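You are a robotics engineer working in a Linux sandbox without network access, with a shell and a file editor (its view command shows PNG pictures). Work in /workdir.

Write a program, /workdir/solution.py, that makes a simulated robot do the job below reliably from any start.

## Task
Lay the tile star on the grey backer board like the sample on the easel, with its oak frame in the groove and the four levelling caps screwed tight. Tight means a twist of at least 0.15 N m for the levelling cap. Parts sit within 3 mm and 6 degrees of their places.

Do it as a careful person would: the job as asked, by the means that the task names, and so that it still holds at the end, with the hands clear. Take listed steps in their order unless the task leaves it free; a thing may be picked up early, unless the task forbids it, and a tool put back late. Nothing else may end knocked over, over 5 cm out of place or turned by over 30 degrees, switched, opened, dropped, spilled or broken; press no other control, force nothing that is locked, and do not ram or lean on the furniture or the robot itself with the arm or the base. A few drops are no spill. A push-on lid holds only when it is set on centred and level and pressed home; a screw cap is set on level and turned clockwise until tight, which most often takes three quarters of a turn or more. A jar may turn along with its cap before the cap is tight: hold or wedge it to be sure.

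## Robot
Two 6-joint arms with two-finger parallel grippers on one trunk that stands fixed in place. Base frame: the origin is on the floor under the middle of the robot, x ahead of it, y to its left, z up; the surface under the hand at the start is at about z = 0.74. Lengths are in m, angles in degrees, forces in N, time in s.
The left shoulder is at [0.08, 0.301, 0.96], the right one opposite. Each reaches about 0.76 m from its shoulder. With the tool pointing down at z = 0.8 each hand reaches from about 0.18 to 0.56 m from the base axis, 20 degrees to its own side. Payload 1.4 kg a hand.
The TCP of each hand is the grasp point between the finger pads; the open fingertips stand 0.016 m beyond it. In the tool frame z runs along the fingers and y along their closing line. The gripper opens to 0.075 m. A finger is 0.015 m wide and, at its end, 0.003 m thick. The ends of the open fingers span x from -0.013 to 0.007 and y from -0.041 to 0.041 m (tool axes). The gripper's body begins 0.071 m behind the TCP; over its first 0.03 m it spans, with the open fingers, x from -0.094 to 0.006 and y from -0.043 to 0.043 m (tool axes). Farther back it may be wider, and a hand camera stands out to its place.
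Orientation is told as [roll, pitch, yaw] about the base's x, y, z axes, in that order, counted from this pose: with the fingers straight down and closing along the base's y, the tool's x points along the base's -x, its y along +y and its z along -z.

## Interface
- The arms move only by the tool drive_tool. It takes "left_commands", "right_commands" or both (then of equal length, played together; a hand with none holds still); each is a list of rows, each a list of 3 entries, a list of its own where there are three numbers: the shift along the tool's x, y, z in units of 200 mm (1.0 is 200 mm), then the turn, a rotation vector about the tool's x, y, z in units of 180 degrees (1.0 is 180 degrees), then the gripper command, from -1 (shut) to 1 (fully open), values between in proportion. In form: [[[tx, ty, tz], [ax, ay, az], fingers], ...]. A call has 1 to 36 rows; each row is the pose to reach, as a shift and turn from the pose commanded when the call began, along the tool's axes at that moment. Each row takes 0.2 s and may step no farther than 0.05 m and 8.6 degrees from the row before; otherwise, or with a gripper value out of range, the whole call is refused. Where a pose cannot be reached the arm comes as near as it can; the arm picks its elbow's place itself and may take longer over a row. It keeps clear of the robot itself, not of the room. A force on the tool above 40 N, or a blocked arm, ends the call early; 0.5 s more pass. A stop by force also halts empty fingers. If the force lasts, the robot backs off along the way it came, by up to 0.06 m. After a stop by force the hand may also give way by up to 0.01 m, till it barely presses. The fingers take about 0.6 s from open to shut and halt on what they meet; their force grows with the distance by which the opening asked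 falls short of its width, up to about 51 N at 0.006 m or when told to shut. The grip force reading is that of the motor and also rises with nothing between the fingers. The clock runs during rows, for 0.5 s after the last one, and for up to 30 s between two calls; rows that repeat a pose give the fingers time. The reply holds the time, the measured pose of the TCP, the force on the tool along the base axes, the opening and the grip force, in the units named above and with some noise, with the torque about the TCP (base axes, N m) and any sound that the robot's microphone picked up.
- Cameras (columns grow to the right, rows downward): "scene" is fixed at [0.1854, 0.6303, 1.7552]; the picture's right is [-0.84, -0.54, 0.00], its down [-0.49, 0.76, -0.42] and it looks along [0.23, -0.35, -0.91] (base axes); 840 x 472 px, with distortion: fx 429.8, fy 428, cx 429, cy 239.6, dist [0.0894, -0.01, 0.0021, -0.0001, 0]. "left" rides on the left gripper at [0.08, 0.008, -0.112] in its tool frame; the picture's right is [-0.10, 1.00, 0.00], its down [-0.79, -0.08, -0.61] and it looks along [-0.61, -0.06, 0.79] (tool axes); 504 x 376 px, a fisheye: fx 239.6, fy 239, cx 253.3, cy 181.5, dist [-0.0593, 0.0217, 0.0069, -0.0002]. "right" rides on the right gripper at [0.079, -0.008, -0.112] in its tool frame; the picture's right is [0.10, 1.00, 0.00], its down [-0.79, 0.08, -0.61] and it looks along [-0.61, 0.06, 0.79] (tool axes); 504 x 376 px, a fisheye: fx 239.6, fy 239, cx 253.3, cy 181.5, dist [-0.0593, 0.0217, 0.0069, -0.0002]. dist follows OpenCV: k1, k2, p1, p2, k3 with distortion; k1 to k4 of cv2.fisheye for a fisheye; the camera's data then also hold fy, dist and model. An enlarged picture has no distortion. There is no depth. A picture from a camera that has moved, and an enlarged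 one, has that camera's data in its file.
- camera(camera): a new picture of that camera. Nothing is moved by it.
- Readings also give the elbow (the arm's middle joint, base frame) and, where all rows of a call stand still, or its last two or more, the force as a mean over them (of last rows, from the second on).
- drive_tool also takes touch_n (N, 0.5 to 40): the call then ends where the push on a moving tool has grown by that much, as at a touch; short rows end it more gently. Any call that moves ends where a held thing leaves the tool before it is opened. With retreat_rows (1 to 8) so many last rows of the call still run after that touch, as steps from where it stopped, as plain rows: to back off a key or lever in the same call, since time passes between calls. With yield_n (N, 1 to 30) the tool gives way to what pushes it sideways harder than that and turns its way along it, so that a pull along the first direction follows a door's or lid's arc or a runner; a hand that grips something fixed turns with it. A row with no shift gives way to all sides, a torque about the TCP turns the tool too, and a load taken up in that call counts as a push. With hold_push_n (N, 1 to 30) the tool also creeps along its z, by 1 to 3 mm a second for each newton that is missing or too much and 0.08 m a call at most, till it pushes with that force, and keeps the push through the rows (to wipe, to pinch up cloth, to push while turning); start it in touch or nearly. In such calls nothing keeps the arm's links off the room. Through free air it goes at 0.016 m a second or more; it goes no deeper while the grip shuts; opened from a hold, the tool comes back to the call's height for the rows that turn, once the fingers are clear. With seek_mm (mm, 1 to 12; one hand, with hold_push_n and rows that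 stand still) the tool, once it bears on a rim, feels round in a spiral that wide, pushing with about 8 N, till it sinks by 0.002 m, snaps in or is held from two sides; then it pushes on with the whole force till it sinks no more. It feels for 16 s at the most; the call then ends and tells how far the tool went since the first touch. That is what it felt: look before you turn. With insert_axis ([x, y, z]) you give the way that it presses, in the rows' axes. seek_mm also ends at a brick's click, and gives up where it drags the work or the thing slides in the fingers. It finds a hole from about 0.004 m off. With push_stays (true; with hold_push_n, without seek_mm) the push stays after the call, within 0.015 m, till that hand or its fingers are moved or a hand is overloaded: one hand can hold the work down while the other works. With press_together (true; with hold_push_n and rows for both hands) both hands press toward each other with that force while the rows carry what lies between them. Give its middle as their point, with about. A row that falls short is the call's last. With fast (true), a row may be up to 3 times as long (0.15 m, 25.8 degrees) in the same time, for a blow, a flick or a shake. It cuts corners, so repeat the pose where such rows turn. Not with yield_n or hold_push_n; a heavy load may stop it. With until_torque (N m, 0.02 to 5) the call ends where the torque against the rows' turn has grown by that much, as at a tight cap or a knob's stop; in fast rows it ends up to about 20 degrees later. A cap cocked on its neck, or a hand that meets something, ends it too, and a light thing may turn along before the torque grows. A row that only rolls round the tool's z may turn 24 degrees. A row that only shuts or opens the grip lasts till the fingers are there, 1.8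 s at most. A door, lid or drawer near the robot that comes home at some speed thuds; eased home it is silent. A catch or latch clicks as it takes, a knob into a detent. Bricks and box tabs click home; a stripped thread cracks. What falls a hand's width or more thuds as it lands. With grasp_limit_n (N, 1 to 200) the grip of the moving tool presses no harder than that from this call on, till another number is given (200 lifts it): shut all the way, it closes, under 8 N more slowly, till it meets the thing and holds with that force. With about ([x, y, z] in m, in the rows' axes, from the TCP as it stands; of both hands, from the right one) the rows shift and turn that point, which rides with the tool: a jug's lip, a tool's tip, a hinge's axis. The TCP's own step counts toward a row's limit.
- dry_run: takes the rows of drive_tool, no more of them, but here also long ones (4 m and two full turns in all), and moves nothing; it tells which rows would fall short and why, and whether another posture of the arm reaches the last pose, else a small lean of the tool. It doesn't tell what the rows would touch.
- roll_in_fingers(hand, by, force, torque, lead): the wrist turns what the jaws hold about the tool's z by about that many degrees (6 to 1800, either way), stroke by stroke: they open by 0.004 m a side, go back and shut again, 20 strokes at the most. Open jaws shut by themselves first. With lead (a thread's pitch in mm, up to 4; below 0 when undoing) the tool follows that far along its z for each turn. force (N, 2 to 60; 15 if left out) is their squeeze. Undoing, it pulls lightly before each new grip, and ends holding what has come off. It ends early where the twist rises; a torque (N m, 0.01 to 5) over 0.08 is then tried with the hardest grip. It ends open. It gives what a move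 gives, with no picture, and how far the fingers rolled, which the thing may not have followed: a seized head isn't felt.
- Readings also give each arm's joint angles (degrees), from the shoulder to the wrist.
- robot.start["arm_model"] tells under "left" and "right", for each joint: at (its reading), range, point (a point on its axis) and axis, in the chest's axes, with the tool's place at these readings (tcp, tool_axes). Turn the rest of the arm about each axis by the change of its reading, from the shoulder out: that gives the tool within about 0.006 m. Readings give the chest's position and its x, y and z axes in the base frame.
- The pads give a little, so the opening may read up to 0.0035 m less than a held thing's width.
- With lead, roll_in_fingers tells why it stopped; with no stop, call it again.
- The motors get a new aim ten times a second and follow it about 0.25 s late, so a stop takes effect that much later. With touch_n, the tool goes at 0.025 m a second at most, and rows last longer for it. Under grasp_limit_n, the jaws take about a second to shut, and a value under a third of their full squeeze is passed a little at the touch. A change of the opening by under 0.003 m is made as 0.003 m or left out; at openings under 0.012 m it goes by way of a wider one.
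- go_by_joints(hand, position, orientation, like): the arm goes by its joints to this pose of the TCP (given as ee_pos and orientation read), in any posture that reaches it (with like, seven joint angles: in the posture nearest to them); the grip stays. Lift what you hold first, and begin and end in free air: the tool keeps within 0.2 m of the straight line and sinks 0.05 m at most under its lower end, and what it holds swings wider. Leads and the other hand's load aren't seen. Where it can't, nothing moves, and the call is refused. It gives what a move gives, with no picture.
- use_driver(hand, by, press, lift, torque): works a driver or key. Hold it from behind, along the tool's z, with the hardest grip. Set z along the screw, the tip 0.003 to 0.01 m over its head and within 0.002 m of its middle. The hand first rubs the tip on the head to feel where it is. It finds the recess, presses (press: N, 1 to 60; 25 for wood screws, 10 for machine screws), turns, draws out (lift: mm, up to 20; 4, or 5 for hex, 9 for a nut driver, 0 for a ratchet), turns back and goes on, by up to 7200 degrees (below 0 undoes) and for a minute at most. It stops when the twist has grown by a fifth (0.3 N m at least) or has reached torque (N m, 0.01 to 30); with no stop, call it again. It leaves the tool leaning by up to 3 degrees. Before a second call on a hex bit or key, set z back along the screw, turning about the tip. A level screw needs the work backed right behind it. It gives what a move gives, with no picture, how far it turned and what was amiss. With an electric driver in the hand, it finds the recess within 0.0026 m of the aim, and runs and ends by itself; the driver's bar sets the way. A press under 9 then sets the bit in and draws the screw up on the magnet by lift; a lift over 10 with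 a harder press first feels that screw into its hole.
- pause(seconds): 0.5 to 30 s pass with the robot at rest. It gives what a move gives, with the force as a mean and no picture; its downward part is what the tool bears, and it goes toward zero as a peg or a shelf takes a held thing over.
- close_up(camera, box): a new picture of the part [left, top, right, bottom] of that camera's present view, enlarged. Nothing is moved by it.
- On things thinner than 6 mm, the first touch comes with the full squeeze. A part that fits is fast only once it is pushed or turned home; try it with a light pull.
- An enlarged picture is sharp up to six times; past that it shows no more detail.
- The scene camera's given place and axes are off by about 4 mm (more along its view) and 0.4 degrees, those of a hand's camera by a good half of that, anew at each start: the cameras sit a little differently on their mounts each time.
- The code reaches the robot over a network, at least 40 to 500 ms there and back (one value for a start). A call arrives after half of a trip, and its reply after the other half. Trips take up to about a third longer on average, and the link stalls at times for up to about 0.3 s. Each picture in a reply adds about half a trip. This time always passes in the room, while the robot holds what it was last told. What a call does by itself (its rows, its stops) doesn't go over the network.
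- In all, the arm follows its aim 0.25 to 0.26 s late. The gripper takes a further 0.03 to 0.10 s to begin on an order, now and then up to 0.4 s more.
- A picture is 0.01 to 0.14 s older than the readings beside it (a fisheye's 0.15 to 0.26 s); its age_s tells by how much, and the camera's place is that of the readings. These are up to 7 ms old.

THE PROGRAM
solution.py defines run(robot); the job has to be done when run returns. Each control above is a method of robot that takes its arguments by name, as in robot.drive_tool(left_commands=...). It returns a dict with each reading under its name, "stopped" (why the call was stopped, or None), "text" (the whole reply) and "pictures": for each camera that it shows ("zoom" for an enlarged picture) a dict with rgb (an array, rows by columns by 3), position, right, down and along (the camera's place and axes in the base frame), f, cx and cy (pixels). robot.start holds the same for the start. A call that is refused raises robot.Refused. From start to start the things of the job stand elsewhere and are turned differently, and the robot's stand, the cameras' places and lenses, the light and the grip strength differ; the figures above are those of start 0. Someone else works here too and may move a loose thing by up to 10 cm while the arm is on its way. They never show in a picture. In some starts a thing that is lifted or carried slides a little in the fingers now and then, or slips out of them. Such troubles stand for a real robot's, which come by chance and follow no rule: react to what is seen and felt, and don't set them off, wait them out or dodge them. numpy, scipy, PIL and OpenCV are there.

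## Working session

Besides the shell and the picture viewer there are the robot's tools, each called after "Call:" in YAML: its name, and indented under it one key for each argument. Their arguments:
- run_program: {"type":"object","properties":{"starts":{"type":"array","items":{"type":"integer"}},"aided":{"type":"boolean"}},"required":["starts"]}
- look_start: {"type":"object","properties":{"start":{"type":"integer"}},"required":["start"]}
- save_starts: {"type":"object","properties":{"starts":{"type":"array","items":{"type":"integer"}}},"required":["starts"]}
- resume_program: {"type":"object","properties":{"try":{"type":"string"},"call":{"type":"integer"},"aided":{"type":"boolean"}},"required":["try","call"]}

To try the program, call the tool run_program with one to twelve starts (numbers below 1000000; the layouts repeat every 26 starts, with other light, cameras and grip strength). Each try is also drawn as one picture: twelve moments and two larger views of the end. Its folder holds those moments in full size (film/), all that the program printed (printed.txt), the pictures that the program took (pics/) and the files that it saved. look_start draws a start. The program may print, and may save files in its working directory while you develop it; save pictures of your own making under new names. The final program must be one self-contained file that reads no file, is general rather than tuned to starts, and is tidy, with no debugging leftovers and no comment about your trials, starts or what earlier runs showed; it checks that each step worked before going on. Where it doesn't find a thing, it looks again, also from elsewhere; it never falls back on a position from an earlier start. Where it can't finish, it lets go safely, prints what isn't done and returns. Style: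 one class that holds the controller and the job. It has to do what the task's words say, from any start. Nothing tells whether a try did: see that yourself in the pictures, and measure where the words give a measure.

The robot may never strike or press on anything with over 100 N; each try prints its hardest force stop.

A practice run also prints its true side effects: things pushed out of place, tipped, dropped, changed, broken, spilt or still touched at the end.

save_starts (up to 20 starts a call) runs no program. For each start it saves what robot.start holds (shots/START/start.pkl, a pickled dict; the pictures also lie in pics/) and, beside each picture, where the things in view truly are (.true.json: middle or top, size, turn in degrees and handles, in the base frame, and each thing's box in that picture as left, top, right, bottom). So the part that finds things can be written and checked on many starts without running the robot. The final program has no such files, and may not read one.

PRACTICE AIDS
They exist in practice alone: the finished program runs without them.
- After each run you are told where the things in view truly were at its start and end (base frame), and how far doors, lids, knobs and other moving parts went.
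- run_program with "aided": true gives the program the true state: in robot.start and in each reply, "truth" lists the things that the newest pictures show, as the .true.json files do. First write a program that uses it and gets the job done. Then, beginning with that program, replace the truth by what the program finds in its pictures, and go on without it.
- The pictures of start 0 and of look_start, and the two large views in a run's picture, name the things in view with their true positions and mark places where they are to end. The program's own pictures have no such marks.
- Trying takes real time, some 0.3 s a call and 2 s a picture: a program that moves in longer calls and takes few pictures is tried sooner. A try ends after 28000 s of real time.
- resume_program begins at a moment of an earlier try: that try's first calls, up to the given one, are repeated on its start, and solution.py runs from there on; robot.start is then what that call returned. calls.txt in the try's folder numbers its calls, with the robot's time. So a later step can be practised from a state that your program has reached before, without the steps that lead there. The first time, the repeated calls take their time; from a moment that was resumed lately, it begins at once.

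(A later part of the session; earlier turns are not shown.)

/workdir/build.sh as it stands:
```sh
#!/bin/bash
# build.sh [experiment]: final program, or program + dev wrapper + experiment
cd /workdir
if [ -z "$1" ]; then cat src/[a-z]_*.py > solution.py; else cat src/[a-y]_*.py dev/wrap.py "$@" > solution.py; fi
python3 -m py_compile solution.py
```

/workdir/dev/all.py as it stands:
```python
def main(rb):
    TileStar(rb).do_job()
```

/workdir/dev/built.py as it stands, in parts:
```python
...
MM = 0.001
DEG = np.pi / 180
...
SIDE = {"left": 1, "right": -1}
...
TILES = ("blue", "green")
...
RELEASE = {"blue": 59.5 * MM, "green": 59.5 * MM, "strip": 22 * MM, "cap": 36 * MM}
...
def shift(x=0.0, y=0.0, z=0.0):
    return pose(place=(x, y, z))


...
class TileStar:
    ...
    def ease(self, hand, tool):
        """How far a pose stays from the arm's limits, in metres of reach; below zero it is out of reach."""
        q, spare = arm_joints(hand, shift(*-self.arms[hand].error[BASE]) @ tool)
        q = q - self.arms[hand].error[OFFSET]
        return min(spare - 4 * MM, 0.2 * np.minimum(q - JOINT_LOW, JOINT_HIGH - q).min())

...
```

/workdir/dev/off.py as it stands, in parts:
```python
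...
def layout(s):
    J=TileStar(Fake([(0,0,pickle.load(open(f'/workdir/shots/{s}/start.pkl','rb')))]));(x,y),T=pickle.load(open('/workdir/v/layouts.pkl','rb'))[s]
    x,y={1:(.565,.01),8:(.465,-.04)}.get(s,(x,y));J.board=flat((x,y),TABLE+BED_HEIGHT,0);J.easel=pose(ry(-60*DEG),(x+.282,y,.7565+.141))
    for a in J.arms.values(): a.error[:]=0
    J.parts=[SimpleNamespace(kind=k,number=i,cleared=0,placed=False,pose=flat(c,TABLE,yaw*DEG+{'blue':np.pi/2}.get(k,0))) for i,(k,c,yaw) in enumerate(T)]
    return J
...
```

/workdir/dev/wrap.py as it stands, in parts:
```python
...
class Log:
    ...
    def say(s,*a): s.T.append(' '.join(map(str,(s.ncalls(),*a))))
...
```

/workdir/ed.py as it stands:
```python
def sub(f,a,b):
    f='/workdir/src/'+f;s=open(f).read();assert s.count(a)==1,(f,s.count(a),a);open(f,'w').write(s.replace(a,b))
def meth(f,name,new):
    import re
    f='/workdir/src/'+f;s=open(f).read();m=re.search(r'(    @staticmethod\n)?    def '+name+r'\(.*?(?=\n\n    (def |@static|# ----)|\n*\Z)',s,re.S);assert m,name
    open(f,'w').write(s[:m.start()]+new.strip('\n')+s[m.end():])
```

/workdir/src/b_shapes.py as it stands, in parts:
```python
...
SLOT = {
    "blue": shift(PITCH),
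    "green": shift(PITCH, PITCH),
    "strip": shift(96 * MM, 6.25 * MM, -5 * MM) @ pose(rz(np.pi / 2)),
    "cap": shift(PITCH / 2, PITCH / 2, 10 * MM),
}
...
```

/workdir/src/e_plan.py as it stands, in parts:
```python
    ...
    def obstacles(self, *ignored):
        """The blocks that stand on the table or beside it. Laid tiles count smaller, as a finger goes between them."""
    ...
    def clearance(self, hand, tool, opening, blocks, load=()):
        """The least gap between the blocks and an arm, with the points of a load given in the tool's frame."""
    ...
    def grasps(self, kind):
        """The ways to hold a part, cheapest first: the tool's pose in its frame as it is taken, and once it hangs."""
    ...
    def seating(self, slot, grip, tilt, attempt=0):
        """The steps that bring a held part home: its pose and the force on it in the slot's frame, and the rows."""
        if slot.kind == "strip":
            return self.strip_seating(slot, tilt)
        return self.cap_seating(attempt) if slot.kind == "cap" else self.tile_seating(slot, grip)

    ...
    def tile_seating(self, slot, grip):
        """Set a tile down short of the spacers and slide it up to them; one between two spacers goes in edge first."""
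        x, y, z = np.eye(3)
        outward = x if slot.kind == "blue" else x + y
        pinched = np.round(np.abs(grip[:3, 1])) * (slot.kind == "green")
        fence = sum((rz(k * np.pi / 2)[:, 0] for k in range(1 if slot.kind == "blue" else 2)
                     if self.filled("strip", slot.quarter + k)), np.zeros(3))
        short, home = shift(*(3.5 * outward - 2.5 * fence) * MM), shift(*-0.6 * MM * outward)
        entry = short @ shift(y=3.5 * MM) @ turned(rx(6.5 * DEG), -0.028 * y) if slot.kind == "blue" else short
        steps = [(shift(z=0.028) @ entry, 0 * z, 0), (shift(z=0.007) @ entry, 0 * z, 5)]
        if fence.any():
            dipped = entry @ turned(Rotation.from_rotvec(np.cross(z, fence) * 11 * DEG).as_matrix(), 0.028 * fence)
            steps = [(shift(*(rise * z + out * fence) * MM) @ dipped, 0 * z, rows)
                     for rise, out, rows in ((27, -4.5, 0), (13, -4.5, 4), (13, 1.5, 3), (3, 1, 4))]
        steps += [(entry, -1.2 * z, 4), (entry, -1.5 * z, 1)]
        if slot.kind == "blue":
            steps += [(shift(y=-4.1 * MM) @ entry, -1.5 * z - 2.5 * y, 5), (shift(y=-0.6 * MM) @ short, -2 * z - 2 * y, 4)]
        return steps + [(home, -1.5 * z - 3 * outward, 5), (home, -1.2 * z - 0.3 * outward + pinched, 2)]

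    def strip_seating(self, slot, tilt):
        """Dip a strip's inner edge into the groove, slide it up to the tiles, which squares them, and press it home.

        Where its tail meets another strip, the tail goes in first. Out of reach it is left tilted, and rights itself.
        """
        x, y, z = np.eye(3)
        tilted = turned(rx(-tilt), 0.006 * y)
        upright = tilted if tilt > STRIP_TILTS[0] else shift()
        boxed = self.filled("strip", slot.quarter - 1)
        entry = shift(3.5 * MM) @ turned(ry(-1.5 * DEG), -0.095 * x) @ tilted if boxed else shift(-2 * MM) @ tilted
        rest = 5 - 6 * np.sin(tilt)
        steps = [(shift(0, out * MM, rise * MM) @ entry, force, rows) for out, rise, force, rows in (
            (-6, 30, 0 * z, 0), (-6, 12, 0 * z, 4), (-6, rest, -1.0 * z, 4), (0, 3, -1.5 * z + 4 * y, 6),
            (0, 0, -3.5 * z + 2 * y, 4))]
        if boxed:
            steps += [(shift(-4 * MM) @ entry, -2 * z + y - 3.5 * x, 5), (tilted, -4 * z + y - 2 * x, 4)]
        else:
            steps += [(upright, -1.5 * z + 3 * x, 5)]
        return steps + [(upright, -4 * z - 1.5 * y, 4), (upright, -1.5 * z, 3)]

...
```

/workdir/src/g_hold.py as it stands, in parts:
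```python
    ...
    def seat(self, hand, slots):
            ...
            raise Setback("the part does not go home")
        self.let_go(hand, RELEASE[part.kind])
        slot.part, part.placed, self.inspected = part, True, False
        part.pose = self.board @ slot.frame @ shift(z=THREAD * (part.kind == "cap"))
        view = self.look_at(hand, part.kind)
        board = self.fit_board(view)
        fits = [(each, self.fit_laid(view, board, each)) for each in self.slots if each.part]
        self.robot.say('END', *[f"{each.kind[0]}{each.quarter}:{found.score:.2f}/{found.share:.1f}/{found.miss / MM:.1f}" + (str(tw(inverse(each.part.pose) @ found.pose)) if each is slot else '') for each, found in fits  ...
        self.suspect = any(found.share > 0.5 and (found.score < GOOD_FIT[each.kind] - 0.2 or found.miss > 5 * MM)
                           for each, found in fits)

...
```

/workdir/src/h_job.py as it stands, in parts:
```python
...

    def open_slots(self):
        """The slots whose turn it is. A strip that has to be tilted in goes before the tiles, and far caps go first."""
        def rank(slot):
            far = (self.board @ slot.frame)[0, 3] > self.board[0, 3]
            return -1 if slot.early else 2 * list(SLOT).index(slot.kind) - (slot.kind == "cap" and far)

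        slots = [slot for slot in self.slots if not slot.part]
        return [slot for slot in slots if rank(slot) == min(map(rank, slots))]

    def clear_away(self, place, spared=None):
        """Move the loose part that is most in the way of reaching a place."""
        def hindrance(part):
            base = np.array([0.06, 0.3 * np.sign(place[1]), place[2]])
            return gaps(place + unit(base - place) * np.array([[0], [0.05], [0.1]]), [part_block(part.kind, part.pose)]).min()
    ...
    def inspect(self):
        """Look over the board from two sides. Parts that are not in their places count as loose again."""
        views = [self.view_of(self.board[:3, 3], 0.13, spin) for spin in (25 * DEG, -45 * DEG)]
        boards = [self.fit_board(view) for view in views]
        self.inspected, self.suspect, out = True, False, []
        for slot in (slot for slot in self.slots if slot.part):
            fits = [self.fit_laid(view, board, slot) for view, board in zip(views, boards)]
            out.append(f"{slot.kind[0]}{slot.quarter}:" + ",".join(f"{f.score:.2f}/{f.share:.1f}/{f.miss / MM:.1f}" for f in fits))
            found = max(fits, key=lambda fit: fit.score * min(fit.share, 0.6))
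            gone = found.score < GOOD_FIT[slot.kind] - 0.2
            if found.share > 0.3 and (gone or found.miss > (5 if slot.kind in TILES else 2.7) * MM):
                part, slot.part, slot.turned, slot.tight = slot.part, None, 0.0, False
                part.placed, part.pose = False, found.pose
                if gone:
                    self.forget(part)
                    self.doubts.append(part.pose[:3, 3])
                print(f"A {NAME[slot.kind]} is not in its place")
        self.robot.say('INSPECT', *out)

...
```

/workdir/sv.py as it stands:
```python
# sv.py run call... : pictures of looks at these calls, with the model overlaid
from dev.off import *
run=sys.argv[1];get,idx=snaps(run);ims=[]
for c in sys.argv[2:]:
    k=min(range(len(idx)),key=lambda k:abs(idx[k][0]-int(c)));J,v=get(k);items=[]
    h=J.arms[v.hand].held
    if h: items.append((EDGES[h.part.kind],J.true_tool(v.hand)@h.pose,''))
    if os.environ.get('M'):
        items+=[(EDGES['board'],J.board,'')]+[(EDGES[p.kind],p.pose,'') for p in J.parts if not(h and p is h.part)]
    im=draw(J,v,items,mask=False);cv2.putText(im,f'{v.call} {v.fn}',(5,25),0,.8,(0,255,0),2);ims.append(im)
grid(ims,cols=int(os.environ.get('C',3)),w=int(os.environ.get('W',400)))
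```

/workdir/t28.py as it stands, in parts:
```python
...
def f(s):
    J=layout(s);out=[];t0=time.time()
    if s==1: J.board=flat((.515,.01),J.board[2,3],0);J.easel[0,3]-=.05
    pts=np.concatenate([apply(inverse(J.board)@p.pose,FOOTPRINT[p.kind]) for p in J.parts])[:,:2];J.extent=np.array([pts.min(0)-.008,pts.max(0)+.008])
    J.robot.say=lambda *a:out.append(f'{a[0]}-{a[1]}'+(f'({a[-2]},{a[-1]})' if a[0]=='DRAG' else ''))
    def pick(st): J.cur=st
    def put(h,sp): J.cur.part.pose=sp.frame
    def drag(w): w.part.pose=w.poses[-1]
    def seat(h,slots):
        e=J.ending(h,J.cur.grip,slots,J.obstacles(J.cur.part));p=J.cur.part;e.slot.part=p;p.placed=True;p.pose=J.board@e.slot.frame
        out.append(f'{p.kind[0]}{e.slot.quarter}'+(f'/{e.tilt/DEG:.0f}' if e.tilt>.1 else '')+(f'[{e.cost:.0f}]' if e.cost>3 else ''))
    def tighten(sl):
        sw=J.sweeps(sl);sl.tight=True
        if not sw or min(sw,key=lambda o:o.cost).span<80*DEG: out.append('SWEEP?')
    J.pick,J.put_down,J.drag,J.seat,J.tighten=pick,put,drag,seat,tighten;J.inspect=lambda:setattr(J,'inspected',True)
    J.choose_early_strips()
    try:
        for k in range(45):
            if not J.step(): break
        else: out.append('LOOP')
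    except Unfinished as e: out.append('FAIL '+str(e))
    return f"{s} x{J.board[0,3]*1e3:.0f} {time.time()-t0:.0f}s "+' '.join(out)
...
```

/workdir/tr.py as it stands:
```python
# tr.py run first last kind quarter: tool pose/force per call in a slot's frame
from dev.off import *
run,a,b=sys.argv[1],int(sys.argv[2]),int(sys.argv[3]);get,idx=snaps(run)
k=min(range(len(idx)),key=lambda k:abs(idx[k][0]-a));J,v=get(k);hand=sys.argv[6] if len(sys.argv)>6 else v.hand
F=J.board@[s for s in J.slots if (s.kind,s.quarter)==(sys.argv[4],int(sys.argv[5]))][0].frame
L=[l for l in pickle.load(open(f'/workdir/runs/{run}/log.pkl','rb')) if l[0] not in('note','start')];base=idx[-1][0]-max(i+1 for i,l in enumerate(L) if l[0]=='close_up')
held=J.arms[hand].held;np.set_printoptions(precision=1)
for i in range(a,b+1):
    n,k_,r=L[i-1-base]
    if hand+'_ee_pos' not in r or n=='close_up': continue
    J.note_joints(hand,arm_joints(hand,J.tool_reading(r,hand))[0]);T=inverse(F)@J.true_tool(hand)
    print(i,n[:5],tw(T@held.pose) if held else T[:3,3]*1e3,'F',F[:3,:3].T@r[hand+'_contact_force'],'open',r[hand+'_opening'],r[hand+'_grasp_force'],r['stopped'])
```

```bash
cd /workdir && grep -v -E " (seen|down) " runs/021_start12/say.txt | head -130 | cut -c1-260
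```

```text
64 SEAT blue 3 right 0 0 1.3
66 held 0.92 0.92 [-0.7 -0.7  1.1 -0.1  0.  -0. ]
68 miss [-2.4 -2.1  0.5 -0.3  0.2  0.1]
71 END b3:0.97/1.0/4.7[ 4.4  0.  -0.7  0.  -0.  -0.5]
78 SEAT blue 2 left 10 0 1.3
80 held 0.9 0.9 [ 0.2 -0.9  1.2  0.1 -0.3 -0.2]
82 miss [-0.3 -2.1  0.5 -0.1 -0.   0.1]
85 END b2:0.93/1.0/3.8[ 3.2 -0.6  0.1 -0.1  0.1 -0.9]
91 SEAT blue 1 left 20 0 1.3
93 held 0.91 0.91 [-0.4  0.9  0.3  0.2 -0.3  0.1]
95 miss [-0.3  0.5 -0.   0.2 -0.3  0.1]
98 END b1:0.98/1.0/3.1[ 2.7 -0.7 -0.7 -0.1  0.1 -0.4] b2:0.94/0.5/3.5
105 SEAT blue 0 right 20 0 1.5
107 held 0.98 0.98 [-0.5 -0.7 -0.1  0.7  0.3 -0. ]
109 miss [-0.   1.1 -0.3  0.3 -0.2 -0.2]
112 END b0:0.98/1.0/3.2[ 2.6  0.  -0.7 -0.2 -0.4 -0.8] b1:0.96/0.5/3.8 b3:0.95/0.6/4.4
118 SEAT green 2 right 0 0 1.2
120 held 0.98 0.98 [ 0.3 -0.4 -0.1  0.2  0.7  0.1]
122 miss [-0.2  1.8  0.   0.8  0.2 -0.3]
125 END b1:0.99/0.7/3.7 b2:0.97/0.8/5.0 b3:0.98/1.0/4.7 g2:0.93/1.0/3.2[-0.5  3.1 -0.6  0.   0.   0.1]
131 SEAT green 1 right 10 0 1.2
133 held 0.95 0.95 [-1.8  0.4 -0.8 -0.3  0.  -0.1]
135 miss [ 0.7  3.5 -1.1  0.6  0.1  0.3]
138 END b1:0.96/0.9/3.7 b2:0.96/1.0/5.2 g1:0.96/1.0/4.7[-0.1  4.3 -0.6 -0.6  0.6  0.4]
142 !! A blue tile is not in its place
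142 INSPECT b0:0.98/1.0/3.7,0.96/1.0/3.6 b1:0.98/1.0/3.3,0.96/1.0/3.6 b2:0.97/1.0/5.1,0.95/1.0/5.4 b3:0.95/1.0/4.5,0.96/1.0/4.7 g1:0.94/1.0/4.7,0.96/0.8/4.2 g2:0.97/1.0/3.0,0.97/1.0/3.6
142 CLEAR blue [ 0.4  -0.04] [0.43 0.43]
160 SEAT blue 2 left 10 0 1.3
162 held 0.92 0.92 [ 0.2 -1.2  0.4 -0.5 -0.1 -0.3]
164 miss [-1.2 -3.6  0.2 -0.3 -0.2  0.2]
167 END b1:0.96/0.6/2.9 b2:0.95/1.0/2.4[ 2.4  0.1 -0.1 -0.1  0.1 -0. ] g1:0.96/0.9/4.9 g2:0.92/1.0/4.2
174 SEAT green 3 right 36 0 1.2
176 held 0.93 0.93 [-0.4 -0.5  0.2 -0.5  0.2 -0.1]
178 miss [ 2.7  0.5 -1.   0.3 -0.3 -0.7]
181 END b0:0.97/0.9/5.2 b3:0.98/1.0/4.8 g3:0.95/1.0/4.4[ 4.1  0.9 -0.5  0.4 -0.1 -0.3]
185 INSPECT b0:0.98/1.0/3.7,0.95/1.0/3.6 b1:0.98/1.0/3.4,0.96/1.0/3.4 b2:0.96/1.0/2.7,0.94/1.0/2.5 b3:0.97/1.0/4.3,0.98/1.0/4.7 g1:0.93/1.0/4.7,0.95/0.8/4.4 g2:0.97/1.0/3.0,0.97/1.0/3.6 g3:0.96/0.8/3.9,0.96/1.0/4.4
185 STAGE green [ 0.63 -0.23] [ 0.42 -0.29] 3.7
202 SEAT green 0 right 28 0 1.4
204 held 0.94 0.94 [-0.8  0.4 -0.2 -0.1  0.5 -0.1]
206 miss [ 1.3  0.8 -0.5  0.2 -0.4 -0.1]
209 END b0:0.98/0.9/6.0 b1:0.97/1.0/3.8 g0:0.98/1.0/4.5[ 1.2  3.9 -1.  -0.1 -0.3  0.6]
213 !! A blue tile is not in its place
213 INSPECT b0:0.98/1.0/5.3,0.95/1.0/5.3 b1:0.98/1.0/3.3,0.97/1.0/3.5 b2:0.95/1.0/2.6,0.96/1.0/2.3 b3:0.97/1.0/4.3,0.97/1.0/4.6 g0:0.98/0.8/4.0,0.93/0.6/4.2 g1:0.93/1.0/4.7,0.97/0.8/4.3 g2:0.97/1.0/3.1,0.97/1.0/3.7 g3:0.96/0.8/4.1,0.96/1.0/4.3
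213 CLEAR blue [ 0.53 -0.04] [0.43 0.43]
232 SEAT blue 0 left 42 0 1.8
235 held 0.94 0.94 [-0.2 -0.6  0.6  0.1 -0.  -0.1]
237 miss [-2.9 -2.3  0.7 -0.   0.1 -0.2]
240 END b0:0.95/1.0/2.3[ 1.4 -1.5 -0.3  0.2 -0.3  0.4] b3:0.96/0.7/3.6 g0:0.95/0.9/3.7 g2:0.90/0.9/4.7 g3:0.89/1.0/6.2
245 INSPECT b0:0.98/1.0/2.0,0.97/1.0/1.9 b1:0.98/1.0/3.2,0.97/1.0/3.5 b2:0.95/1.0/2.6,0.95/1.0/2.8 b3:0.96/1.0/4.5,0.97/1.0/4.7 g0:0.98/0.7/3.9,0.92/0.6/3.5 g1:0.93/1.0/4.6,0.95/0.8/4.1 g2:0.97/1.0/3.0,0.97/1.0/3.6 g3:0.96/0.8/4.1,0.95/1.0/4.3
251 SEAT strip 2 right 20 5 0.7
253 held 0.89 0.89 [ 1.4  0.1  0.5 -0.5 -0.1 -0.1]
255 miss [ 1.9  0.4  1.   0.2 -0.3 -0.2]
258 END b0:0.98/0.9/2.3 b1:0.96/0.9/4.0 b2:0.96/1.0/1.5 b3:0.97/1.0/4.3 g0:0.97/0.9/4.1 g1:0.90/0.7/1.7 g2:0.94/1.0/2.9 s2:0.92/0.9/0.8[ 0.2  0.3  0.2  0.2 -0.3  0. ]
265 SEAT strip 1 left 20 5 0.7
267 held 0.87 0.87 [ 0.6  0.4 -0.4  0.2 -0.3 -0.1]
269 miss [ 0.9  0.3  0.6  0.1  0.  -0. ]
272 END b0:0.96/0.8/2.8 b1:0.96/0.9/2.0 b2:0.97/0.8/1.2 b3:0.98/0.9/4.8 g1:0.93/0.8/1.6 g3:0.94/1.0/4.6 s1:0.86/0.9/1.1[ 0.7 -0.3  0.6  0.1  0.  -0.2]
278 SEAT strip 0 left 36 8 1.2
280 held 0.82 0.82 [ 1.   0.2  1.   0.3 -0.5 -0.3]
282 miss [-0.3 -2.5  2.8 -0.5  0.3 -0.2]
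284 held 0.84 0.84 [ 1.4  0.1  1.7  0.4 -0.3 -0.2]
286 miss [-1.5 -3.   3.3 -0.2  0.7  0.4]
288 held 0.81 0.81 [ 1.1  0.1  1.5  0.1 -1.1 -0.3]
290 miss [ 0.2 -4.3  3.8 -0.9  0.3  0. ]
291 !! Setback: the part does not go home
301 !! A green tile is not in its place
301 INSPECT b0:0.99/1.0/0.8,0.93/1.0/0.8 b1:0.98/1.0/1.1,0.97/1.0/0.9 b2:0.98/1.0/1.0,0.96/1.0/0.9 b3:0.97/1.0/4.4,0.97/1.0/4.6 g0:0.98/0.8/0.3,0.98/0.7/0.5 g1:0.95/1.0/0.9,0.92/0.8/0.6 g2:0.98/1.0/2.9,0.97/1.0/3.5 g3:0.96/0.8/5.5,0.94/1.0/5.8 s1:0.78/0.7/1.8,
301 CLEAR green [ 0.52 -0.11] [ 0.45 -0.49]
307 !! Setback: the fingers did not get hold
309 CLEAR green [ 0.52 -0.11] [ 0.45 -0.49]
326 SEAT green 3 right 20 0 1.2
328 held 0.88 0.88 [-0.1 -1.  -0.7  0.3 -0.6  0. ]
330 miss [ 1.   0.5  0.1  0.3  0.  -0.2]
333 END b0:0.96/0.9/2.7 b3:0.96/1.0/4.5 g3:0.94/1.0/3.9[ 3.1 -1.2  1.3 -0.7 -0.2 -0.6]
340 SEAT strip 0 left 36 8 1.2
342 held 0.83 0.83 [ 2.2  0.3  2.2  0.5 -0.3 -0.3]
344 miss [-0.3 -4.   4.3 -1.1  0.4 -0.1]
346 held 0.81 0.81 [ 2.3  0.3  1.8  0.4 -0.6 -0.3]
348 miss [ 0.5 -4.5  3.3 -1.   0.1  0.1]
350 held 0.81 0.81 [ 2.2  0.2  2.2  0.4 -0.5 -0.3]
352 miss [-0.9 -2.4  3.6 -0.6  0.6  0.3]
353 !! Setback: the part does not go home
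363 INSPECT b0:0.99/1.0/0.7,0.96/1.0/0.7 b1:0.97/1.0/1.1,0.97/1.0/0.9 b2:0.98/1.0/1.0,0.97/1.0/1.0 b3:0.96/1.0/4.3,0.97/1.0/4.6 g0:0.98/0.8/0.3,0.97/0.6/0.5 g1:0.96/1.0/0.7,0.94/0.8/0.6 g2:0.97/1.0/3.0,0.97/1.0/3.5 g3:0.95/0.8/4.0,0.97/1.0/4.4 s1:0.76/0.7/0.9,
370 SEAT strip 0 left 36 8 1.2
372 held 0.81 0.81 [ 2.2  0.3  2.   0.4 -0.4 -0.3]
374 miss [-0.2 -3.2  3.7 -0.6  0.3  0.2]
376 held 0.79 0.79 [ 2.   0.4  1.5  0.3 -0.6 -0.4]
378 miss [ 1.2 -3.3  2.8 -0.8 -0.1  0. ]
380 held 0.82 0.82 [ 2.3  0.3  2.1  0.4 -0.5 -0.4]
382 miss [-0.2 -2.8  3.6 -0.8  0.3  0.1]
383 !! Setback: the part does not go home
393 INSPECT b0:0.98/1.0/0.6,0.94/1.0/0.6 b1:0.98/1.0/1.0,0.97/1.0/1.1 b2:0.98/1.0/1.0,0.96/1.0/0.8 b3:0.95/1.0/4.4,0.97/1.0/4.6 g0:0.97/0.8/0.4,0.96/0.6/0.5 g1:0.95/1.0/0.9,0.94/0.8/0.7 g2:0.98/1.0/3.0,0.96/1.0/3.5 g3:0.96/0.8/4.1,0.96/1.0/4.4 s1:0.80/0.6/1.7,
400 SEAT strip 0 left 36 8 1.2
402 held 0.8 0.8 [ 1.8  0.3  2.   0.4 -0.4 -0.3]
404 miss [ 1.4 -4.6  3.  -0.9  0.1  0.2]
406 held 0.82 0.82 [ 1.9  0.4  2.   0.5 -0.5 -0.4]
408 miss [-0.3 -2.7  2.8 -1.   0.1 -0.1]
410 held 0.81 0.81 [ 1.9  0.3  2.3  0.5 -0.4 -0.3]
412 miss [ 1.1 -2.7  3.4 -0.6  0.2  0.1]
413 !! Setback: the part does not go home
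423 INSPECT b0:0.98/1.0/0.7,0.98/1.0/0.9 b1:0.98/1.0/1.2,0.97/1.0/1.0 b2:0.97/1.0/1.1,0.96/1.0/0.7 b3:0.96/1.0/4.4,0.97/1.0/4.6 g0:0.97/0.7/0.3,0.97/0.6/0.5 g1:0.96/1.0/0.7,0.95/0.8/0.7 g2:0.98/1.0/3.0,0.96/1.0/3.5 g3:0.96/0.8/4.2,0.96/1.0/4.4 s1:0.79/0.6/1.4,
430 SEAT strip 0 left 36 8 1.2
432 held 0.81 0.81 [ 2.   0.2  2.   0.2 -0.3 -0.3]
434 miss [ 0.7 -3.4  3.6 -0.8  0.2 -0.1]
436 held 0.81 0.81 [ 2.   0.1  1.9  0.2 -0.4 -0.3]
438 miss [ 0.4 -3.7  4.  -0.6  0.1 -0.1]
440 held 0.79 0.79 [ 2.1  0.3  1.8  0.4 -0.5 -0.4]
442 miss [ 0.8 -4.5  3.  -1.1  0.1  0. ]
443 !! Setback: the part does not go home
453 INSPECT b0:0.98/1.0/0.7,0.92/1.0/1.2 b1:0.98/1.0/0.8,0.97/1.0/1.0 b2:0.98/1.0/1.0,0.96/1.0/0.9 b3:0.97/1.0/4.4,0.97/1.0/4.6 g0:0.97/0.7/0.3,0.97/0.7/0.5 g1:0.96/1.0/0.9,0.96/0.8/0.6 g2:0.97/1.0/3.0,0.97/1.0/3.6 g3:0.96/0.8/4.2,0.95/1.0/4.5 s1:0.77/0.7/1.7,
460 SEAT strip 0 left 36 8 1.2
462 held 0.83 0.83 [ 2.1  0.2  1.9  0.4 -0.3 -0.3]
464 miss [ 1.1 -4.1  3.3 -0.9  0.2 -0. ]
466 held 0.82 0.82 [ 2.   0.2  1.6  0.4 -0.4 -0.3]
468 miss [ 1.1 -2.7  3.3 -0.5 -0.   0.1]
470 held 0.81 0.81 [ 2.   0.3  1.5  0.5 -0.4 -0.3]
472 miss [ 1.1 -3.2  2.9 -0.6 -0.1 -0. ]
473 !! Setback: the part does not go home
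473 !! Not finished: too much went wrong
```

```bash
cd /workdir
export OMP_NUM_THREADS=1; python3 tr.py 021_start12 66 70 blue 3;python3 tr.py 021_start12 80 84 blue 2;python3 tr.py 021_start12 93 97 blue 1; python3 tr.py 021_start12 133 137 green 1;python3 tr.py 021_start12 176 180 green 3; python3 tr.py 021_start12 253 257 strip 2;  python3 tr.py 021_start12 280 283 strip 0; python3 sv.py 021_start12 253 258 267 272 280 284
```

```text
67 drive [ 4.6  3.7 30.   6.3  0.2 -0. ] F [ 2.3 -6.4 -0.5] open 0.0551 53.2 None
68 drive [-3.1 -1.1 -0.7 -0.3  0.2  0.2] F [ 4.2 -4.8  2. ] open 0.0551 52.8 None
69 drive [ 0.9 -0.4  0.2 -0.1 -0.5  0.1] F [0.2 1.  0. ] open 0.0592 0.1 None
70 drive [ 1.5 -0.1 35.2  0.  -0.7  0.1] F [ 1.7 -1.9 -1.5] open 0.0592 0.1 None
81 drive [ 3.1  5.5 33.2  6.5  0.1  0.2] F [-2.1  1.   0.4] open 0.0551 53.6 None
82 drive [-0.1 -0.3 -0.7 -0.1  0.2  0. ] F [0.6 0.3 0.5] open 0.0551 52.8 None
83 drive [ 2.5 -0.5 -1.1 -0.2 -0.2 -0.1] F [-0.4  0.4  0.6] open 0.0592 0.1 None
84 drive [ 2.7 -0.4 32.6 -0.3 -0.  -0.2] F [-1.9  2.4 -1. ] open 0.0592 0.0 None
94 drive [ 2.5  2.1 32.   6.1  0.2 -0.3] F [ 0.6  1.  -1. ] open 0.0551 52.9 None
95 drive [-1.2  0.2 -0.6  0.  -0.1 -0.1] F [ 0.8 -0.5  1.4] open 0.0551 53.1 None
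96 drive [ 0.5  1.8 -0.1  0.3 -0.5 -0. ] F [-0.7 -0.2  1. ] open 0.0592 0.1 None
97 drive [ 1.7  2.9 33.2  0.3 -0.5  0. ] F [ 0.4  0.  -0.7] open 0.0592 0.1 None
134 drive [ 4.6  5.  31.2  0.3 -0.2  0.4] F [-0.7  0.1 -0.6] open 0.0551 52.4 None
135 drive [ 1.9  3.3  2.   0.8 -0.2  0.4] F [0.5 0.7 0.4] open 0.0551 52.4 None
136 drive [-0.1  4.8 -0.3  1.   0.1  0.4] F [-0.5  0.9 -0.6] open 0.0592 0.0 None
137 drive [-0.8  5.3 32.4  1.3  0.5  0.6] F [-0.3  0.1 -0.6] open 0.0592 0.0 None
177 drive [ 2.   3.6 28.1 -0.1 -0.1  0.2] F [-0.3  2.1 -1. ] open 0.0551 53.0 None
178 drive [ 1.6 -0.7 -1.4  0.5 -0.5 -0.5] F [-0.9  1.1 -0.8] open 0.0551 53.2 None
179 drive [ 3.9 -2.5 -2.2  0.2 -1.2 -0.6] F [ 0.4  0.6 -0.2] open 0.0589 0.1 None
180 drive [ 4.3 -3.2 29.9 -0.2 -1.5 -0.6] F [ 1.  -2.6  0.8] open 0.0589 0.0 None
254 drive [-2.8 -7.2 30.4 -4.8  0.4  0. ] F [ 0.7  1.2 -0.2] open 0.0107 52.7 None
255 drive [ 0.4 -0.8  0.8  0.5  0.2  0. ] F [-0.2  1.3  1.7] open 0.0107 53.1 None
256 drive [ 0.7 -0.9  0.5  0.4  0.1 -0. ] F [-0.7 -0.   0.1] open 0.0217 0.0 None
257 drive [ 1.  -1.7 35.7  0.2 -0.1  0.1] F [ 2.6 -2.1  1.2] open 0.0217 0.0 None
281 drive [-4.1 -6.2 27.4 -7.8 -0.   0.5] F [-0.9 -1.  -0.7] open 0.0107 53.2 None
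282 drive [-1.1 -1.5  2.7 -8.6  0.3  0.2] F [0.9 2.5 0.9] open 0.0107 53.1 None
283 drive [-2.2 -4.4 29.3 -8.1  0.1  0.6] F [ 0.3  2.5 -0.7] open 0.0107 52.6 None
```

View /workdir/v/a.png

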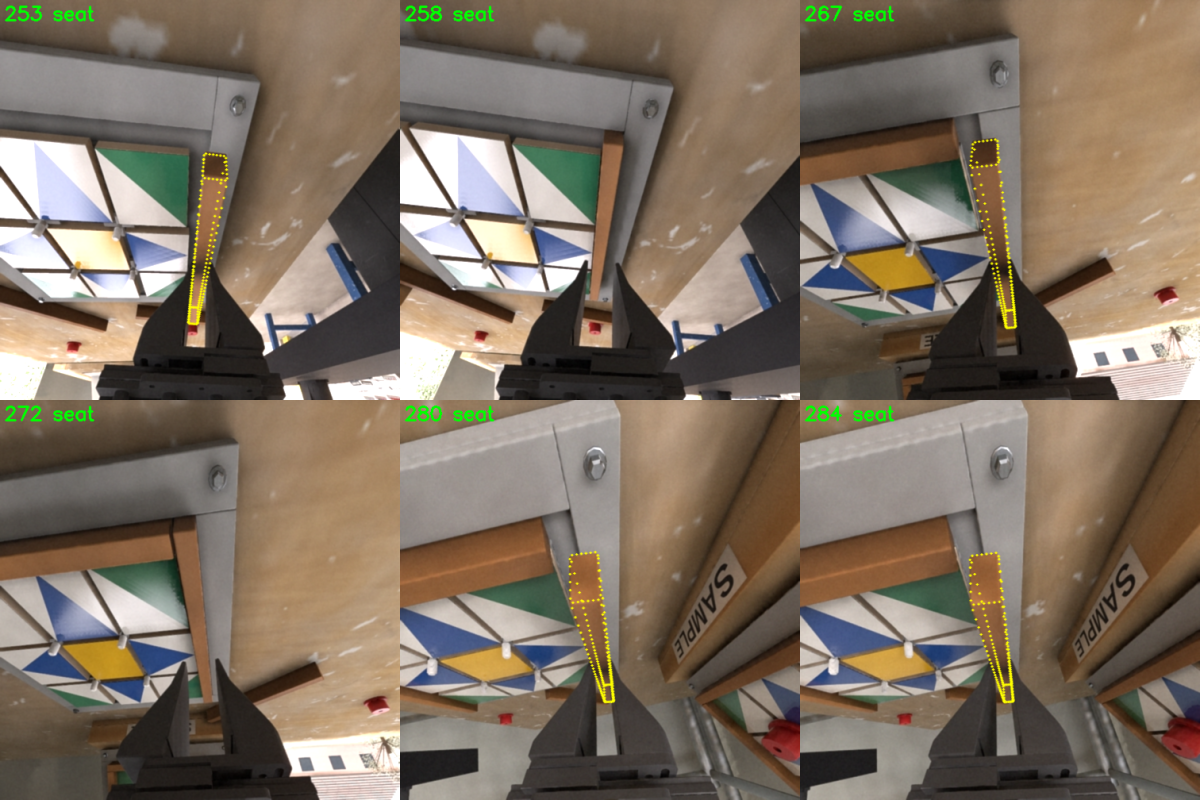

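```bash
cd /workdir && python3 - <<'EOF'
from ed import *
sub('e_plan.py','pinched = np.round(np.abs(grip[:3, 1])) * (slot.kind == "green")','pinched = np.round(np.abs(grip[:3, 1])) * (0.7 if slot.kind == "green" else -0.7 * x)')
sub('e_plan.py','(-6, 30, 0 * z, 0), (-6, 12, 0 * z, 4), (-6, rest, -1.0 * z, 4), (0, 3, -1.5 * z + 4 * y, 6),','(-8, 30, 0 * z, 0), (-8, 12, 0 * z, 4), (-8, rest, -1.0 * z, 4), (0, 3, -1.5 * z + 4 * y, 7),')
sub('h_job.py','''        """The slots whose turn it is. A strip that has to be tilted in goes before the tiles, and far caps go first."""
        def rank(slot):
            far = (self.board @ slot.frame)[0, 3] > self.board[0, 3]
            return -1 if slot.early else 2 * list(SLOT).index(slot.kind) - (slot.kind == "cap" and far)
''','''        """The slots whose turn it is. Far strips and caps go first, and a strip that is tilted in before the tiles."""
        def rank(slot):
            far = (self.board @ slot.frame)[0, 3] > self.board[0, 3] + 0.02
            return -1 if slot.early else 2 * list(SLOT).index(slot.kind) - (far and slot.kind not in TILES)
''')
sub('h_job.py','(5 if slot.kind in TILES else 2.7)','(7.5 if slot.kind in TILES else 2.7)')
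sub('g_hold.py','found.miss > 5 * MM','found.miss > 7.5 * MM')
EOF
cat > t29.py <<'EOF'
from dev.off import *
J=layout(4);J.parts=[]
def fill(kind,q):
    sl=[s for s in J.slots if (s.kind,s.quarter)==(kind,q)][0];p=SimpleNamespace(kind=kind,placed=True,pose=J.board@sl.frame);sl.part=p;J.parts.append(p);return sl
print(J.board[:3,3])
fill('strip',0)
for q in range(4): fill('blue',q)
blocks=J.obstacles()
for q in (0,3):
  sl=[s for s in J.slots if (s.kind,s.quarter)==('green',q)][0];F=J.board@sl.frame
  for hand in SIDE:
    for g in J.grasps('green'):
        st=J.seating(sl,g.grip,0);tools=[F@s@g.grip for s,_,_ in st]
        e=[J.ease(hand,t)*1e3 for t in tools]
        if min(e)>-25: print(q,hand,np.round(g.way[0]/DEG),g.way[1:],'ease',np.round(e),'clear',np.round([J.clearance(hand,t,RELEASE['green'],blocks)*1e3 for t in tools]))
EOF
OMP_NUM_THREADS=1 python3 t29.py
```

```text
[ 0.565  -0.09    0.7565]
0 left 50.0 (np.float64(0.0), 0.0) ease [-15. -14. -19. -17.  22.  22.  21.  21.] clear [26. 15. 15.  9.  2.  2.  1.  1.]
0 left 47.0 (np.float64(0.017), 0.0) ease [-13. -12. -16. -15.  26.  26.  25.  25.] clear [18.  6. 11.  5. -2. -2. -2. -2.]
0 left 50.0 (np.float64(0.017), 0.0) ease [-2. -1. -6. -4. 36. 36. 34. 34.] clear [18.  7. 11.  4. -2. -2. -2. -2.]
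0 right 42.0 (np.float64(0.0), 0.0) ease [-18. -16. -21. -20.  25.  25.  28.  28.] clear [26. 15. 15.  9.  3.  3.  3.  3.]
0 right 47.0 (np.float64(0.0), 0.0) ease [ 1.  3. -2. -1. 42. 42. 45. 45.] clear [26. 15. 15.  9.  3.  3.  2.  2.]
0 right 50.0 (np.float64(0.0), 0.0) ease [13. 14.  9. 11. 52. 52. 55. 55.] clear [26. 15. 15.  9.  2.  2.  1.  1.]
0 right 42.0 (np.float64(0.017), 0.0) ease [-4. -2. -8. -6. 39. 39. 42. 42.] clear [18.  6. 11.  5. -2. -2. -3. -3.]
0 right 47.0 (np.float64(0.017), 0.0) ease [15. 17. 12. 13. 56. 56. 60. 60.] clear [18.  6. 11.  5. -2. -2. -2. -2.]
0 right 50.0 (np.float64(0.017), 0.0) ease [26. 28. 23. 24. 66. 66. 69. 69.] clear [18.  7. 11.  4. -2. -2. -2. -2.]
3 right 36.0 (np.float64(0.0), 1.0) ease [ 7.  9.  3.  5. 55. 55. 55. 55.] clear [26. 15. 15.  9.  3.  3.  3.  3.]
3 right 42.0 (np.float64(0.0), 1.0) ease [33. 35. 29. 31. 79. 79. 79. 79.] clear [26. 15. 15.  9.  3.  3.  3.  3.]
3 right 47.0 (np.float64(0.0), 1.0) ease [54. 56. 50. 51. 97. 97. 97. 97.] clear [26. 15. 15.  9.  3.  3.  2.  2.]
3 right 50.0 (np.float64(0.0), 1.0) ease [ 66.  68.  62.  64. 108. 108. 108. 108.] clear [26. 15. 15.  9.  2.  2.  1.  1.]
3 right 28.0 (np.float64(0.017), 1.0) ease [-12. -10. -16. -14.  38.  38.  38.  38.] clear [18.  5. 11.  7. -1. -1. -2. -2.]
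3 right 36.0 (np.float64(0.017), 1.0) ease [22. 24. 19. 21. 71. 71. 71. 71.] clear [18.  6. 11.  6. -2. -2. -3. -3.]
3 right 42.0 (np.float64(0.017), 1.0) ease [48. 50. 44. 46. 95. 95. 95. 95.] clear [18.  6. 11.  5. -2. -2. -3. -3.]
3 right 47.0 (np.float64(0.017), 1.0) ease [ 69.  71.  65.  67. 113. 113. 114. 114.] clear [18.  6. 11.  5. -2. -2. -2. -2.]
3 right 50.0 (np.float64(0.017), 1.0) ease [ 81.  83.  78.  79. 124. 124. 124. 124.] clear [18.  7. 11.  4. -2. -2. -2. -2.]
```

```bash
cd /workdir && python3 - <<'EOF'
from ed import *
sub('e_plan.py','''np.cross(z, fence) * 11 * DEG).as_matrix(), 0.028 * fence)
            steps = [(shift(*(rise * z + out * fence) * MM) @ dipped, 0 * z, rows)
                     for rise, out, rows in ((27, -4.5, 0), (13, -4.5, 4), (13, 1.5, 3), (3, 1, 4))]''','''np.cross(z, fence) * 6.5 * DEG).as_matrix(), 0.028 * fence)
            way = ((13, -4.5, 4), (13, 1, 3), (2, 0.5, 4)) if slot.kind == "blue" else ((8, -4.5, 4), (1, -3.5, 3), (0, 0.5, 4))
            steps = [(shift(*(rise * z + out * fence) * MM) @ dipped, 0 * z, rows)
                     for rise, out, rows in ((27, -4.5, 0), *way)]''')
EOF
sed -i "s/J.inspect=lambda:setattr(J,'inspected',True)/J.inspect=lambda:setattr(J,'inspected',True)/" t28.py
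OMP_NUM_THREADS=1 timeout 570 python3 t28.py
```

```text
0 x465 25s b2 b1 b3 b0 g2 g1 g3 STAGE-green g0 s0 s2 s1 s3[4] c0 c3 c2 c1
1 x515 27s b2 b1 b3 DRAG-blue(45,7.8) STAGE-blue b0 g2 g3 g1 STAGE-green g0 s0/8 s2 s1 s3 c0 c3 c1 c2
2 x465 25s b2 b1 STAGE-blue b3 DRAG-blue(52,2.0) b0 g2 g1 g3 g0 s0/8 s2 s1 s3 c3 c0 c1 c2
3 x465 21s b2 b3 b1 b0 g2 g1 g3 g0 s0/8 s2 s1 s3[4] c3 c0 c1 c2
4 x565 27s s0/20[4] b3 b2 b1 STAGE-blue b0 g2 g3 STAGE-green g1 DRAG-green(45,2.3) STAGE-green g0[3] s2 s1 s3[4] c3 c0 c1 DRAG-cap(58,2.1) c2
5 x565 32s s0/20[4] b3 b2 b1 STAGE-blue b0 g2 g1 g3 STAGE-green g0[3] s1 s2 DRAG-strip(58,7.7) STAGE-strip s3[4] c3 c0 c1 c2
6 x565 26s s0/20[4] b2 b1 b3 b0 g2 g1 STAGE-green g3 STAGE-green g0 s2 s1 s3[4] c0 c3 c1 c2
7 x515 49s b2 b1 b3 DRAG-blue(35,7.2) b0 g2 g1 g3 g0 s0/8 s2 s1 STAGE-strip s3 c3 c0 c1 c2
8 x465 27s b1 b3 b2 b0 g2 g1 g3 g0 s0/8 s2 s1 s3 c3 c0 c2 c1
9 x515 26s b2 b3 b1 b0 g2 g1 g3 STAGE-green g0 s0/8 s2 s1 s3[3] c0 c3 c1 c2
10 x515 17s b2 b1 b3 STAGE-blue b0 g2 g1 g3 g0 s0/8 s2 s1 s3[4] c3 c0 c1 c2
11 x565 28s s0/20[4] b3 b2 b1 STAGE-blue b0 g2 g3 g0[4] STAGE-green g1 s2 s1 s3[4] c3 c0 c1 c2
12 x465 27s b2 b3 b1 b0 g2 g1 g3 STAGE-green g0 s0/8 s2 s1 s3[4] c3 c0 c1 c2
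13 x515 37s b2 b3 b1 b0 g2 g1 g3 STAGE-green g0 s0/8 s2 s1 s3 c0 c3 c2 DRAG-cap(52,1.7) c1
14 x515 29s b2 b3 b1 DRAG-blue(45,1.6) STAGE-blue b0 g2 g1 g3 STAGE-green g0 s0/8 s1 s2 s3[5] c3 c0 c1 c2
15 x465 27s b3 b1 b0 b2 g2 g1 g3 STAGE-green g0 s0/8 s2 s1 s3[5] c3 c0 c1 c2
16 x515 22s b2 b1 b3 b0 g2 g1 g3 g0 s0/8 s2 s1 s3 c0 c3 c1 c2
17 x565 27s s0/20[4] b2 b1 STAGE-blue b3 STAGE-blue b0 g2 g1 g3 STAGE-green g0 s2 s1 s3/8[3] c0 c3 c1 c2
18 x465 19s b2 b1 b3 b0 g2 g1 g3 g0 s0/8 s2 s1 s3[4] c3 c0 c1 c2
19 x415 30s b2 b1 b0 b3 g2 g1 g3 g0 s0 s2 s1 DRAG-strip(35,3.4) s3 c0 c3 c2 c1
20 x465 28s b2 b1 b3 STAGE-blue b0 g2 g1 g3 STAGE-green g0 s0/8 s2 s1 s3[4] c0 c3 c2 c1
21 x465 22s b2 b1 b3 DRAG-blue(45,2.2) b0 g2 g1 g3 g0 s0/8 s2 s1 s3[4] c3 c0 c1 c2
22 x465 41s b2 b1 b3 b0 g2 g1 g3 g0 s0/8 s2 s1 DRAG-strip(58,9.1) DRAG-strip(58,9.3) DRAG-strip(52,6.6) DRAG-strip(58,8.8) DRAG-strip(52,6.2) DRAG-strip(58,8.4) DRAG-strip(52,5.9) s3[4] c0 c3 c2 c1
23 x465 24s b2 b1 b0 b3 g2 g1 g3 g0 s0/8 s2 s1 s3/8[4] c3 c0 c1 c2
24 x515 25s b2 b1 b3 STAGE-blue b0 g2 g1 g0 STAGE-green g3 s0/8 s2 s1 s3[4] c0 c3 c2 c1
25 x465 26s b2 b1 b3 STAGE-blue b0 g2 g1 g3 g0 s0/8 s2 s1 s3 c3 c0 c1 c2
```

```bash
cd /workdir && python3 - <<'EOF'
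from ed import *
meth('h_job.py','open_slots','''
    def open_slots(self):
        """The slots whose turn it is. A strip that is tilted in goes before the tiles.

        The strips go in clockwise from the far one, which leaves their tails free; far caps go first.
        """
        def rank(slot):
            within = {"strip": -slot.quarter % 4, "cap": slot.quarter in (1, 2)}.get(slot.kind, 0)
            return (-1, 0) if slot.early else (list(SLOT).index(slot.kind), within)

        slots = [slot for slot in self.slots if not slot.part]
        return [slot for slot in slots if rank(slot) == min(map(rank, slots))]
''')
EOF
cat > rs.sh <<'EOF'
#!/bin/bash
# rs.sh run [from]: short digest of say.txt
grep -v -E "^[0-9]+ (seen|down|held) " /workdir/runs/$1/say.txt | awk -v f=${2:-0} '$1>=f' | sed -E 's/ [bgsc][0-3]:[0-9.]+\/[0-9.]+\/[0-9.]+( |$)/ /g; s/ [bgsc][0-3]:[0-9.]+\/[0-9.]+\/[0-9.]+( |$)/ /g' | cut -c1-330 | awk '/SEAT|CLEAR|STAGE|DRAG|INSPECT|!!|STOP|SOUND/{printf "\n%s",$0;next}{$1="";printf " |%s",$0}'; echo
EOF
chmod +x rs.sh; ./build.sh dev/all.py
```

```text
(no output)
```

Call:
run_program:
  starts: [12,4]

```text
start 12: the program ran to its end; ended at 1647 s after 683 calls; force stops 3, the hardest at 40 N; side effects: none; picture: runs/022_start12/film.png
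truly, at the start (base frame, m): blue and white tile middle [0.291, 0.056, 0.745], turned -86.0 degrees; green and white tile middle [0.311, -0.224, 0.745], turned -71.0 degrees; oak frame strip middle [0.592, 0.126, 0.752], turned 129.0 degrees; blue and white tile middle [0.332, 0.424, 0.745], turned -14.0 degrees; green and white tile middle [0.648, -0.356, 0.745], turned -51.0 degrees; oak frame strip middle [0.513, -0.273, 0.752], turned 120.0 degrees; blue and white tile middle [0.298, -0.056, 0.745], turned -24.0 degrees; green and white tile middle [0.638, -0.224, 0.745], turned 93.0 degrees; oak frame strip middle [0.365, 0.151, 0.752], turned 166.0 degrees; blue and white tile middle [0.459, 0.238, 0.745], turned 83.0 degrees; green and white tile middle [0.401, -0.238, 0.745], turned -38.0 degrees; oak frame strip middle [0.489, -0.437, 0.752], turned -30.0 degrees; levelling cap middle [0.356, 0.224, 0.751], turned -63.0 degrees; levelling cap middle [0.362, -0.562, 0.751], turned 163.0 degrees; levelling cap middle [0.664, 0.356, 0.751], turned -34.0 degrees; levelling cap middle [0.309, -0.331, 0.751], turned 146.0 degrees
truly, at the end (base frame, m): blue and white tile middle [0.526, -0.04, 0.761], turned -90.0 degrees; green and white tile middle [0.404, -0.101, 0.761], turned -180.0 degrees; oak frame strip middle [0.561, -0.033, 0.763], turned 90.0 degrees; blue and white tile middle [0.465, 0.021, 0.761], turned 0.0 degrees; green and white tile middle [0.526, -0.101, 0.761], turned -90.0 degrees; oak frame strip middle [0.369, -0.047, 0.763], turned -90.0 degrees; blue and white tile middle [0.464, -0.101, 0.761], turned 180.0 degrees; green and white tile middle [0.526, 0.021, 0.761], turned 0.0 degrees; oak frame strip middle [0.46, 0.056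, 0.763], turned 180.0 degrees; blue and white tile middle [0.404, -0.04, 0.761], turned 90.0 degrees; green and white tile middle [0.404, 0.021, 0.761], turned 91.0 degrees; oak frame strip middle [0.472, -0.136, 0.763], turned 0.0 degrees; levelling cap middle [0.435, -0.01, 0.777], turned 173.0 degrees; levelling cap middle [0.495, -0.071, 0.777], turned -138.0 degrees; levelling cap middle [0.435, -0.071, 0.777], turned -101.0 degrees; levelling cap middle [0.495, -0.01, 0.777], turned 95.0 degrees
195 Setback: the part does not go home
225 Setback: the part does not go home
622 A levelling cap is not in its place
630 Setback: the hand did not get there
632 Setback: the hand did not get there
634 Setback: a part slipped out of the fingers
682 Not finished: a levelling cap was not found

start 4: the program ran to its end; ended at 524 s after 208 calls; force stops 0; side effects: star strip1 is still touched; picture: runs/022_start4/film.png
truly, at the start (base frame, m): blue and white tile middle [0.384, 0.159, 0.745], turned -96.0 degrees; green and white tile middle [0.758, -0.355, 0.745], turned 156.0 degrees; oak frame strip middle [0.531, 0.169, 0.752], turned 164.0 degrees; blue and white tile middle [0.395, 0.023, 0.745], turned -52.0 degrees; green and white tile middle [0.643, -0.539, 0.745], turned -130.0 degrees; oak frame strip middle [0.525, -0.365, 0.752], turned 78.0 degrees; blue and white tile middle [0.566, 0.261, 0.745], turned 41.0 degrees; green and white tile middle [0.389, -0.132, 0.745], turned -54.0 degrees; oak frame strip middle [0.696, 0.075, 0.752], turned 178.0 degrees; blue and white tile middle [0.45, 0.29, 0.745], turned -154.0 degrees; green and white tile middle [0.722, -0.222, 0.745], turned 175.0 degrees; oak frame strip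 middle [0.597, -0.325, 0.752], turned -93.0 degrees; levelling cap middle [0.508, 0.393, 0.751], turned 85.0 degrees; levelling cap middle [0.408, -0.284, 0.751], turned 157.0 degrees; levelling cap middle [0.78, 0.205, 0.751], turned 73.0 degrees; levelling cap middle [0.375, -0.215, 0.751], turned -114.0 degrees
truly, at the end (base frame, m): blue and white tile middle [0.565, -0.153, 0.761], turned 180.0 degrees; green and white tile middle [0.758, -0.355, 0.745], turned 156.0 degrees; oak frame strip middle [0.336, -0.503, 0.904], turned 146.0 degrees; blue and white tile middle [0.502, -0.091, 0.761], turned 90.0 degrees; green and white tile middle [0.643, -0.539, 0.745], turned -130.0 degrees; oak frame strip middle [0.656, -0.087, 0.762], turned 90.0 degrees; blue and white tile middle [0.566, 0.261, 0.745], turned 41.0 degrees; green and white tile middle [0.389, -0.132, 0.745], turned -54.0 degrees; oak frame strip middle [0.696, 0.075, 0.752], turned 178.0 degrees; blue and white tile middle [0.45, 0.29, 0.745], turned -154.0 degrees; green and white tile middle [0.722, -0.222, 0.745], turned 175.0 degrees; oak frame strip middle [0.597, -0.325, 0.752], turned -93.0 degrees; levelling cap middle [0.508, 0.393, 0.751], turned 85.0 degrees; levelling cap middle [0.408, -0.284, 0.751], turned 157.0 degrees; levelling cap middle [0.78, 0.205, 0.751], turned 73.0 degrees; levelling cap middle [0.375, -0.215, 0.751], turned -114.0 degrees
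89 Setback: a part is not where it was
96 Setback: a part is not where it was
103 Setback: a part is not where it was
124 A frame strip is not in its place
127 Setback: a part is not where it was
149 Setback: the part does not go home
178 Setback: the part does not go home
207 Setback: the part does not go home
207 Not finished: too much went wrong
```

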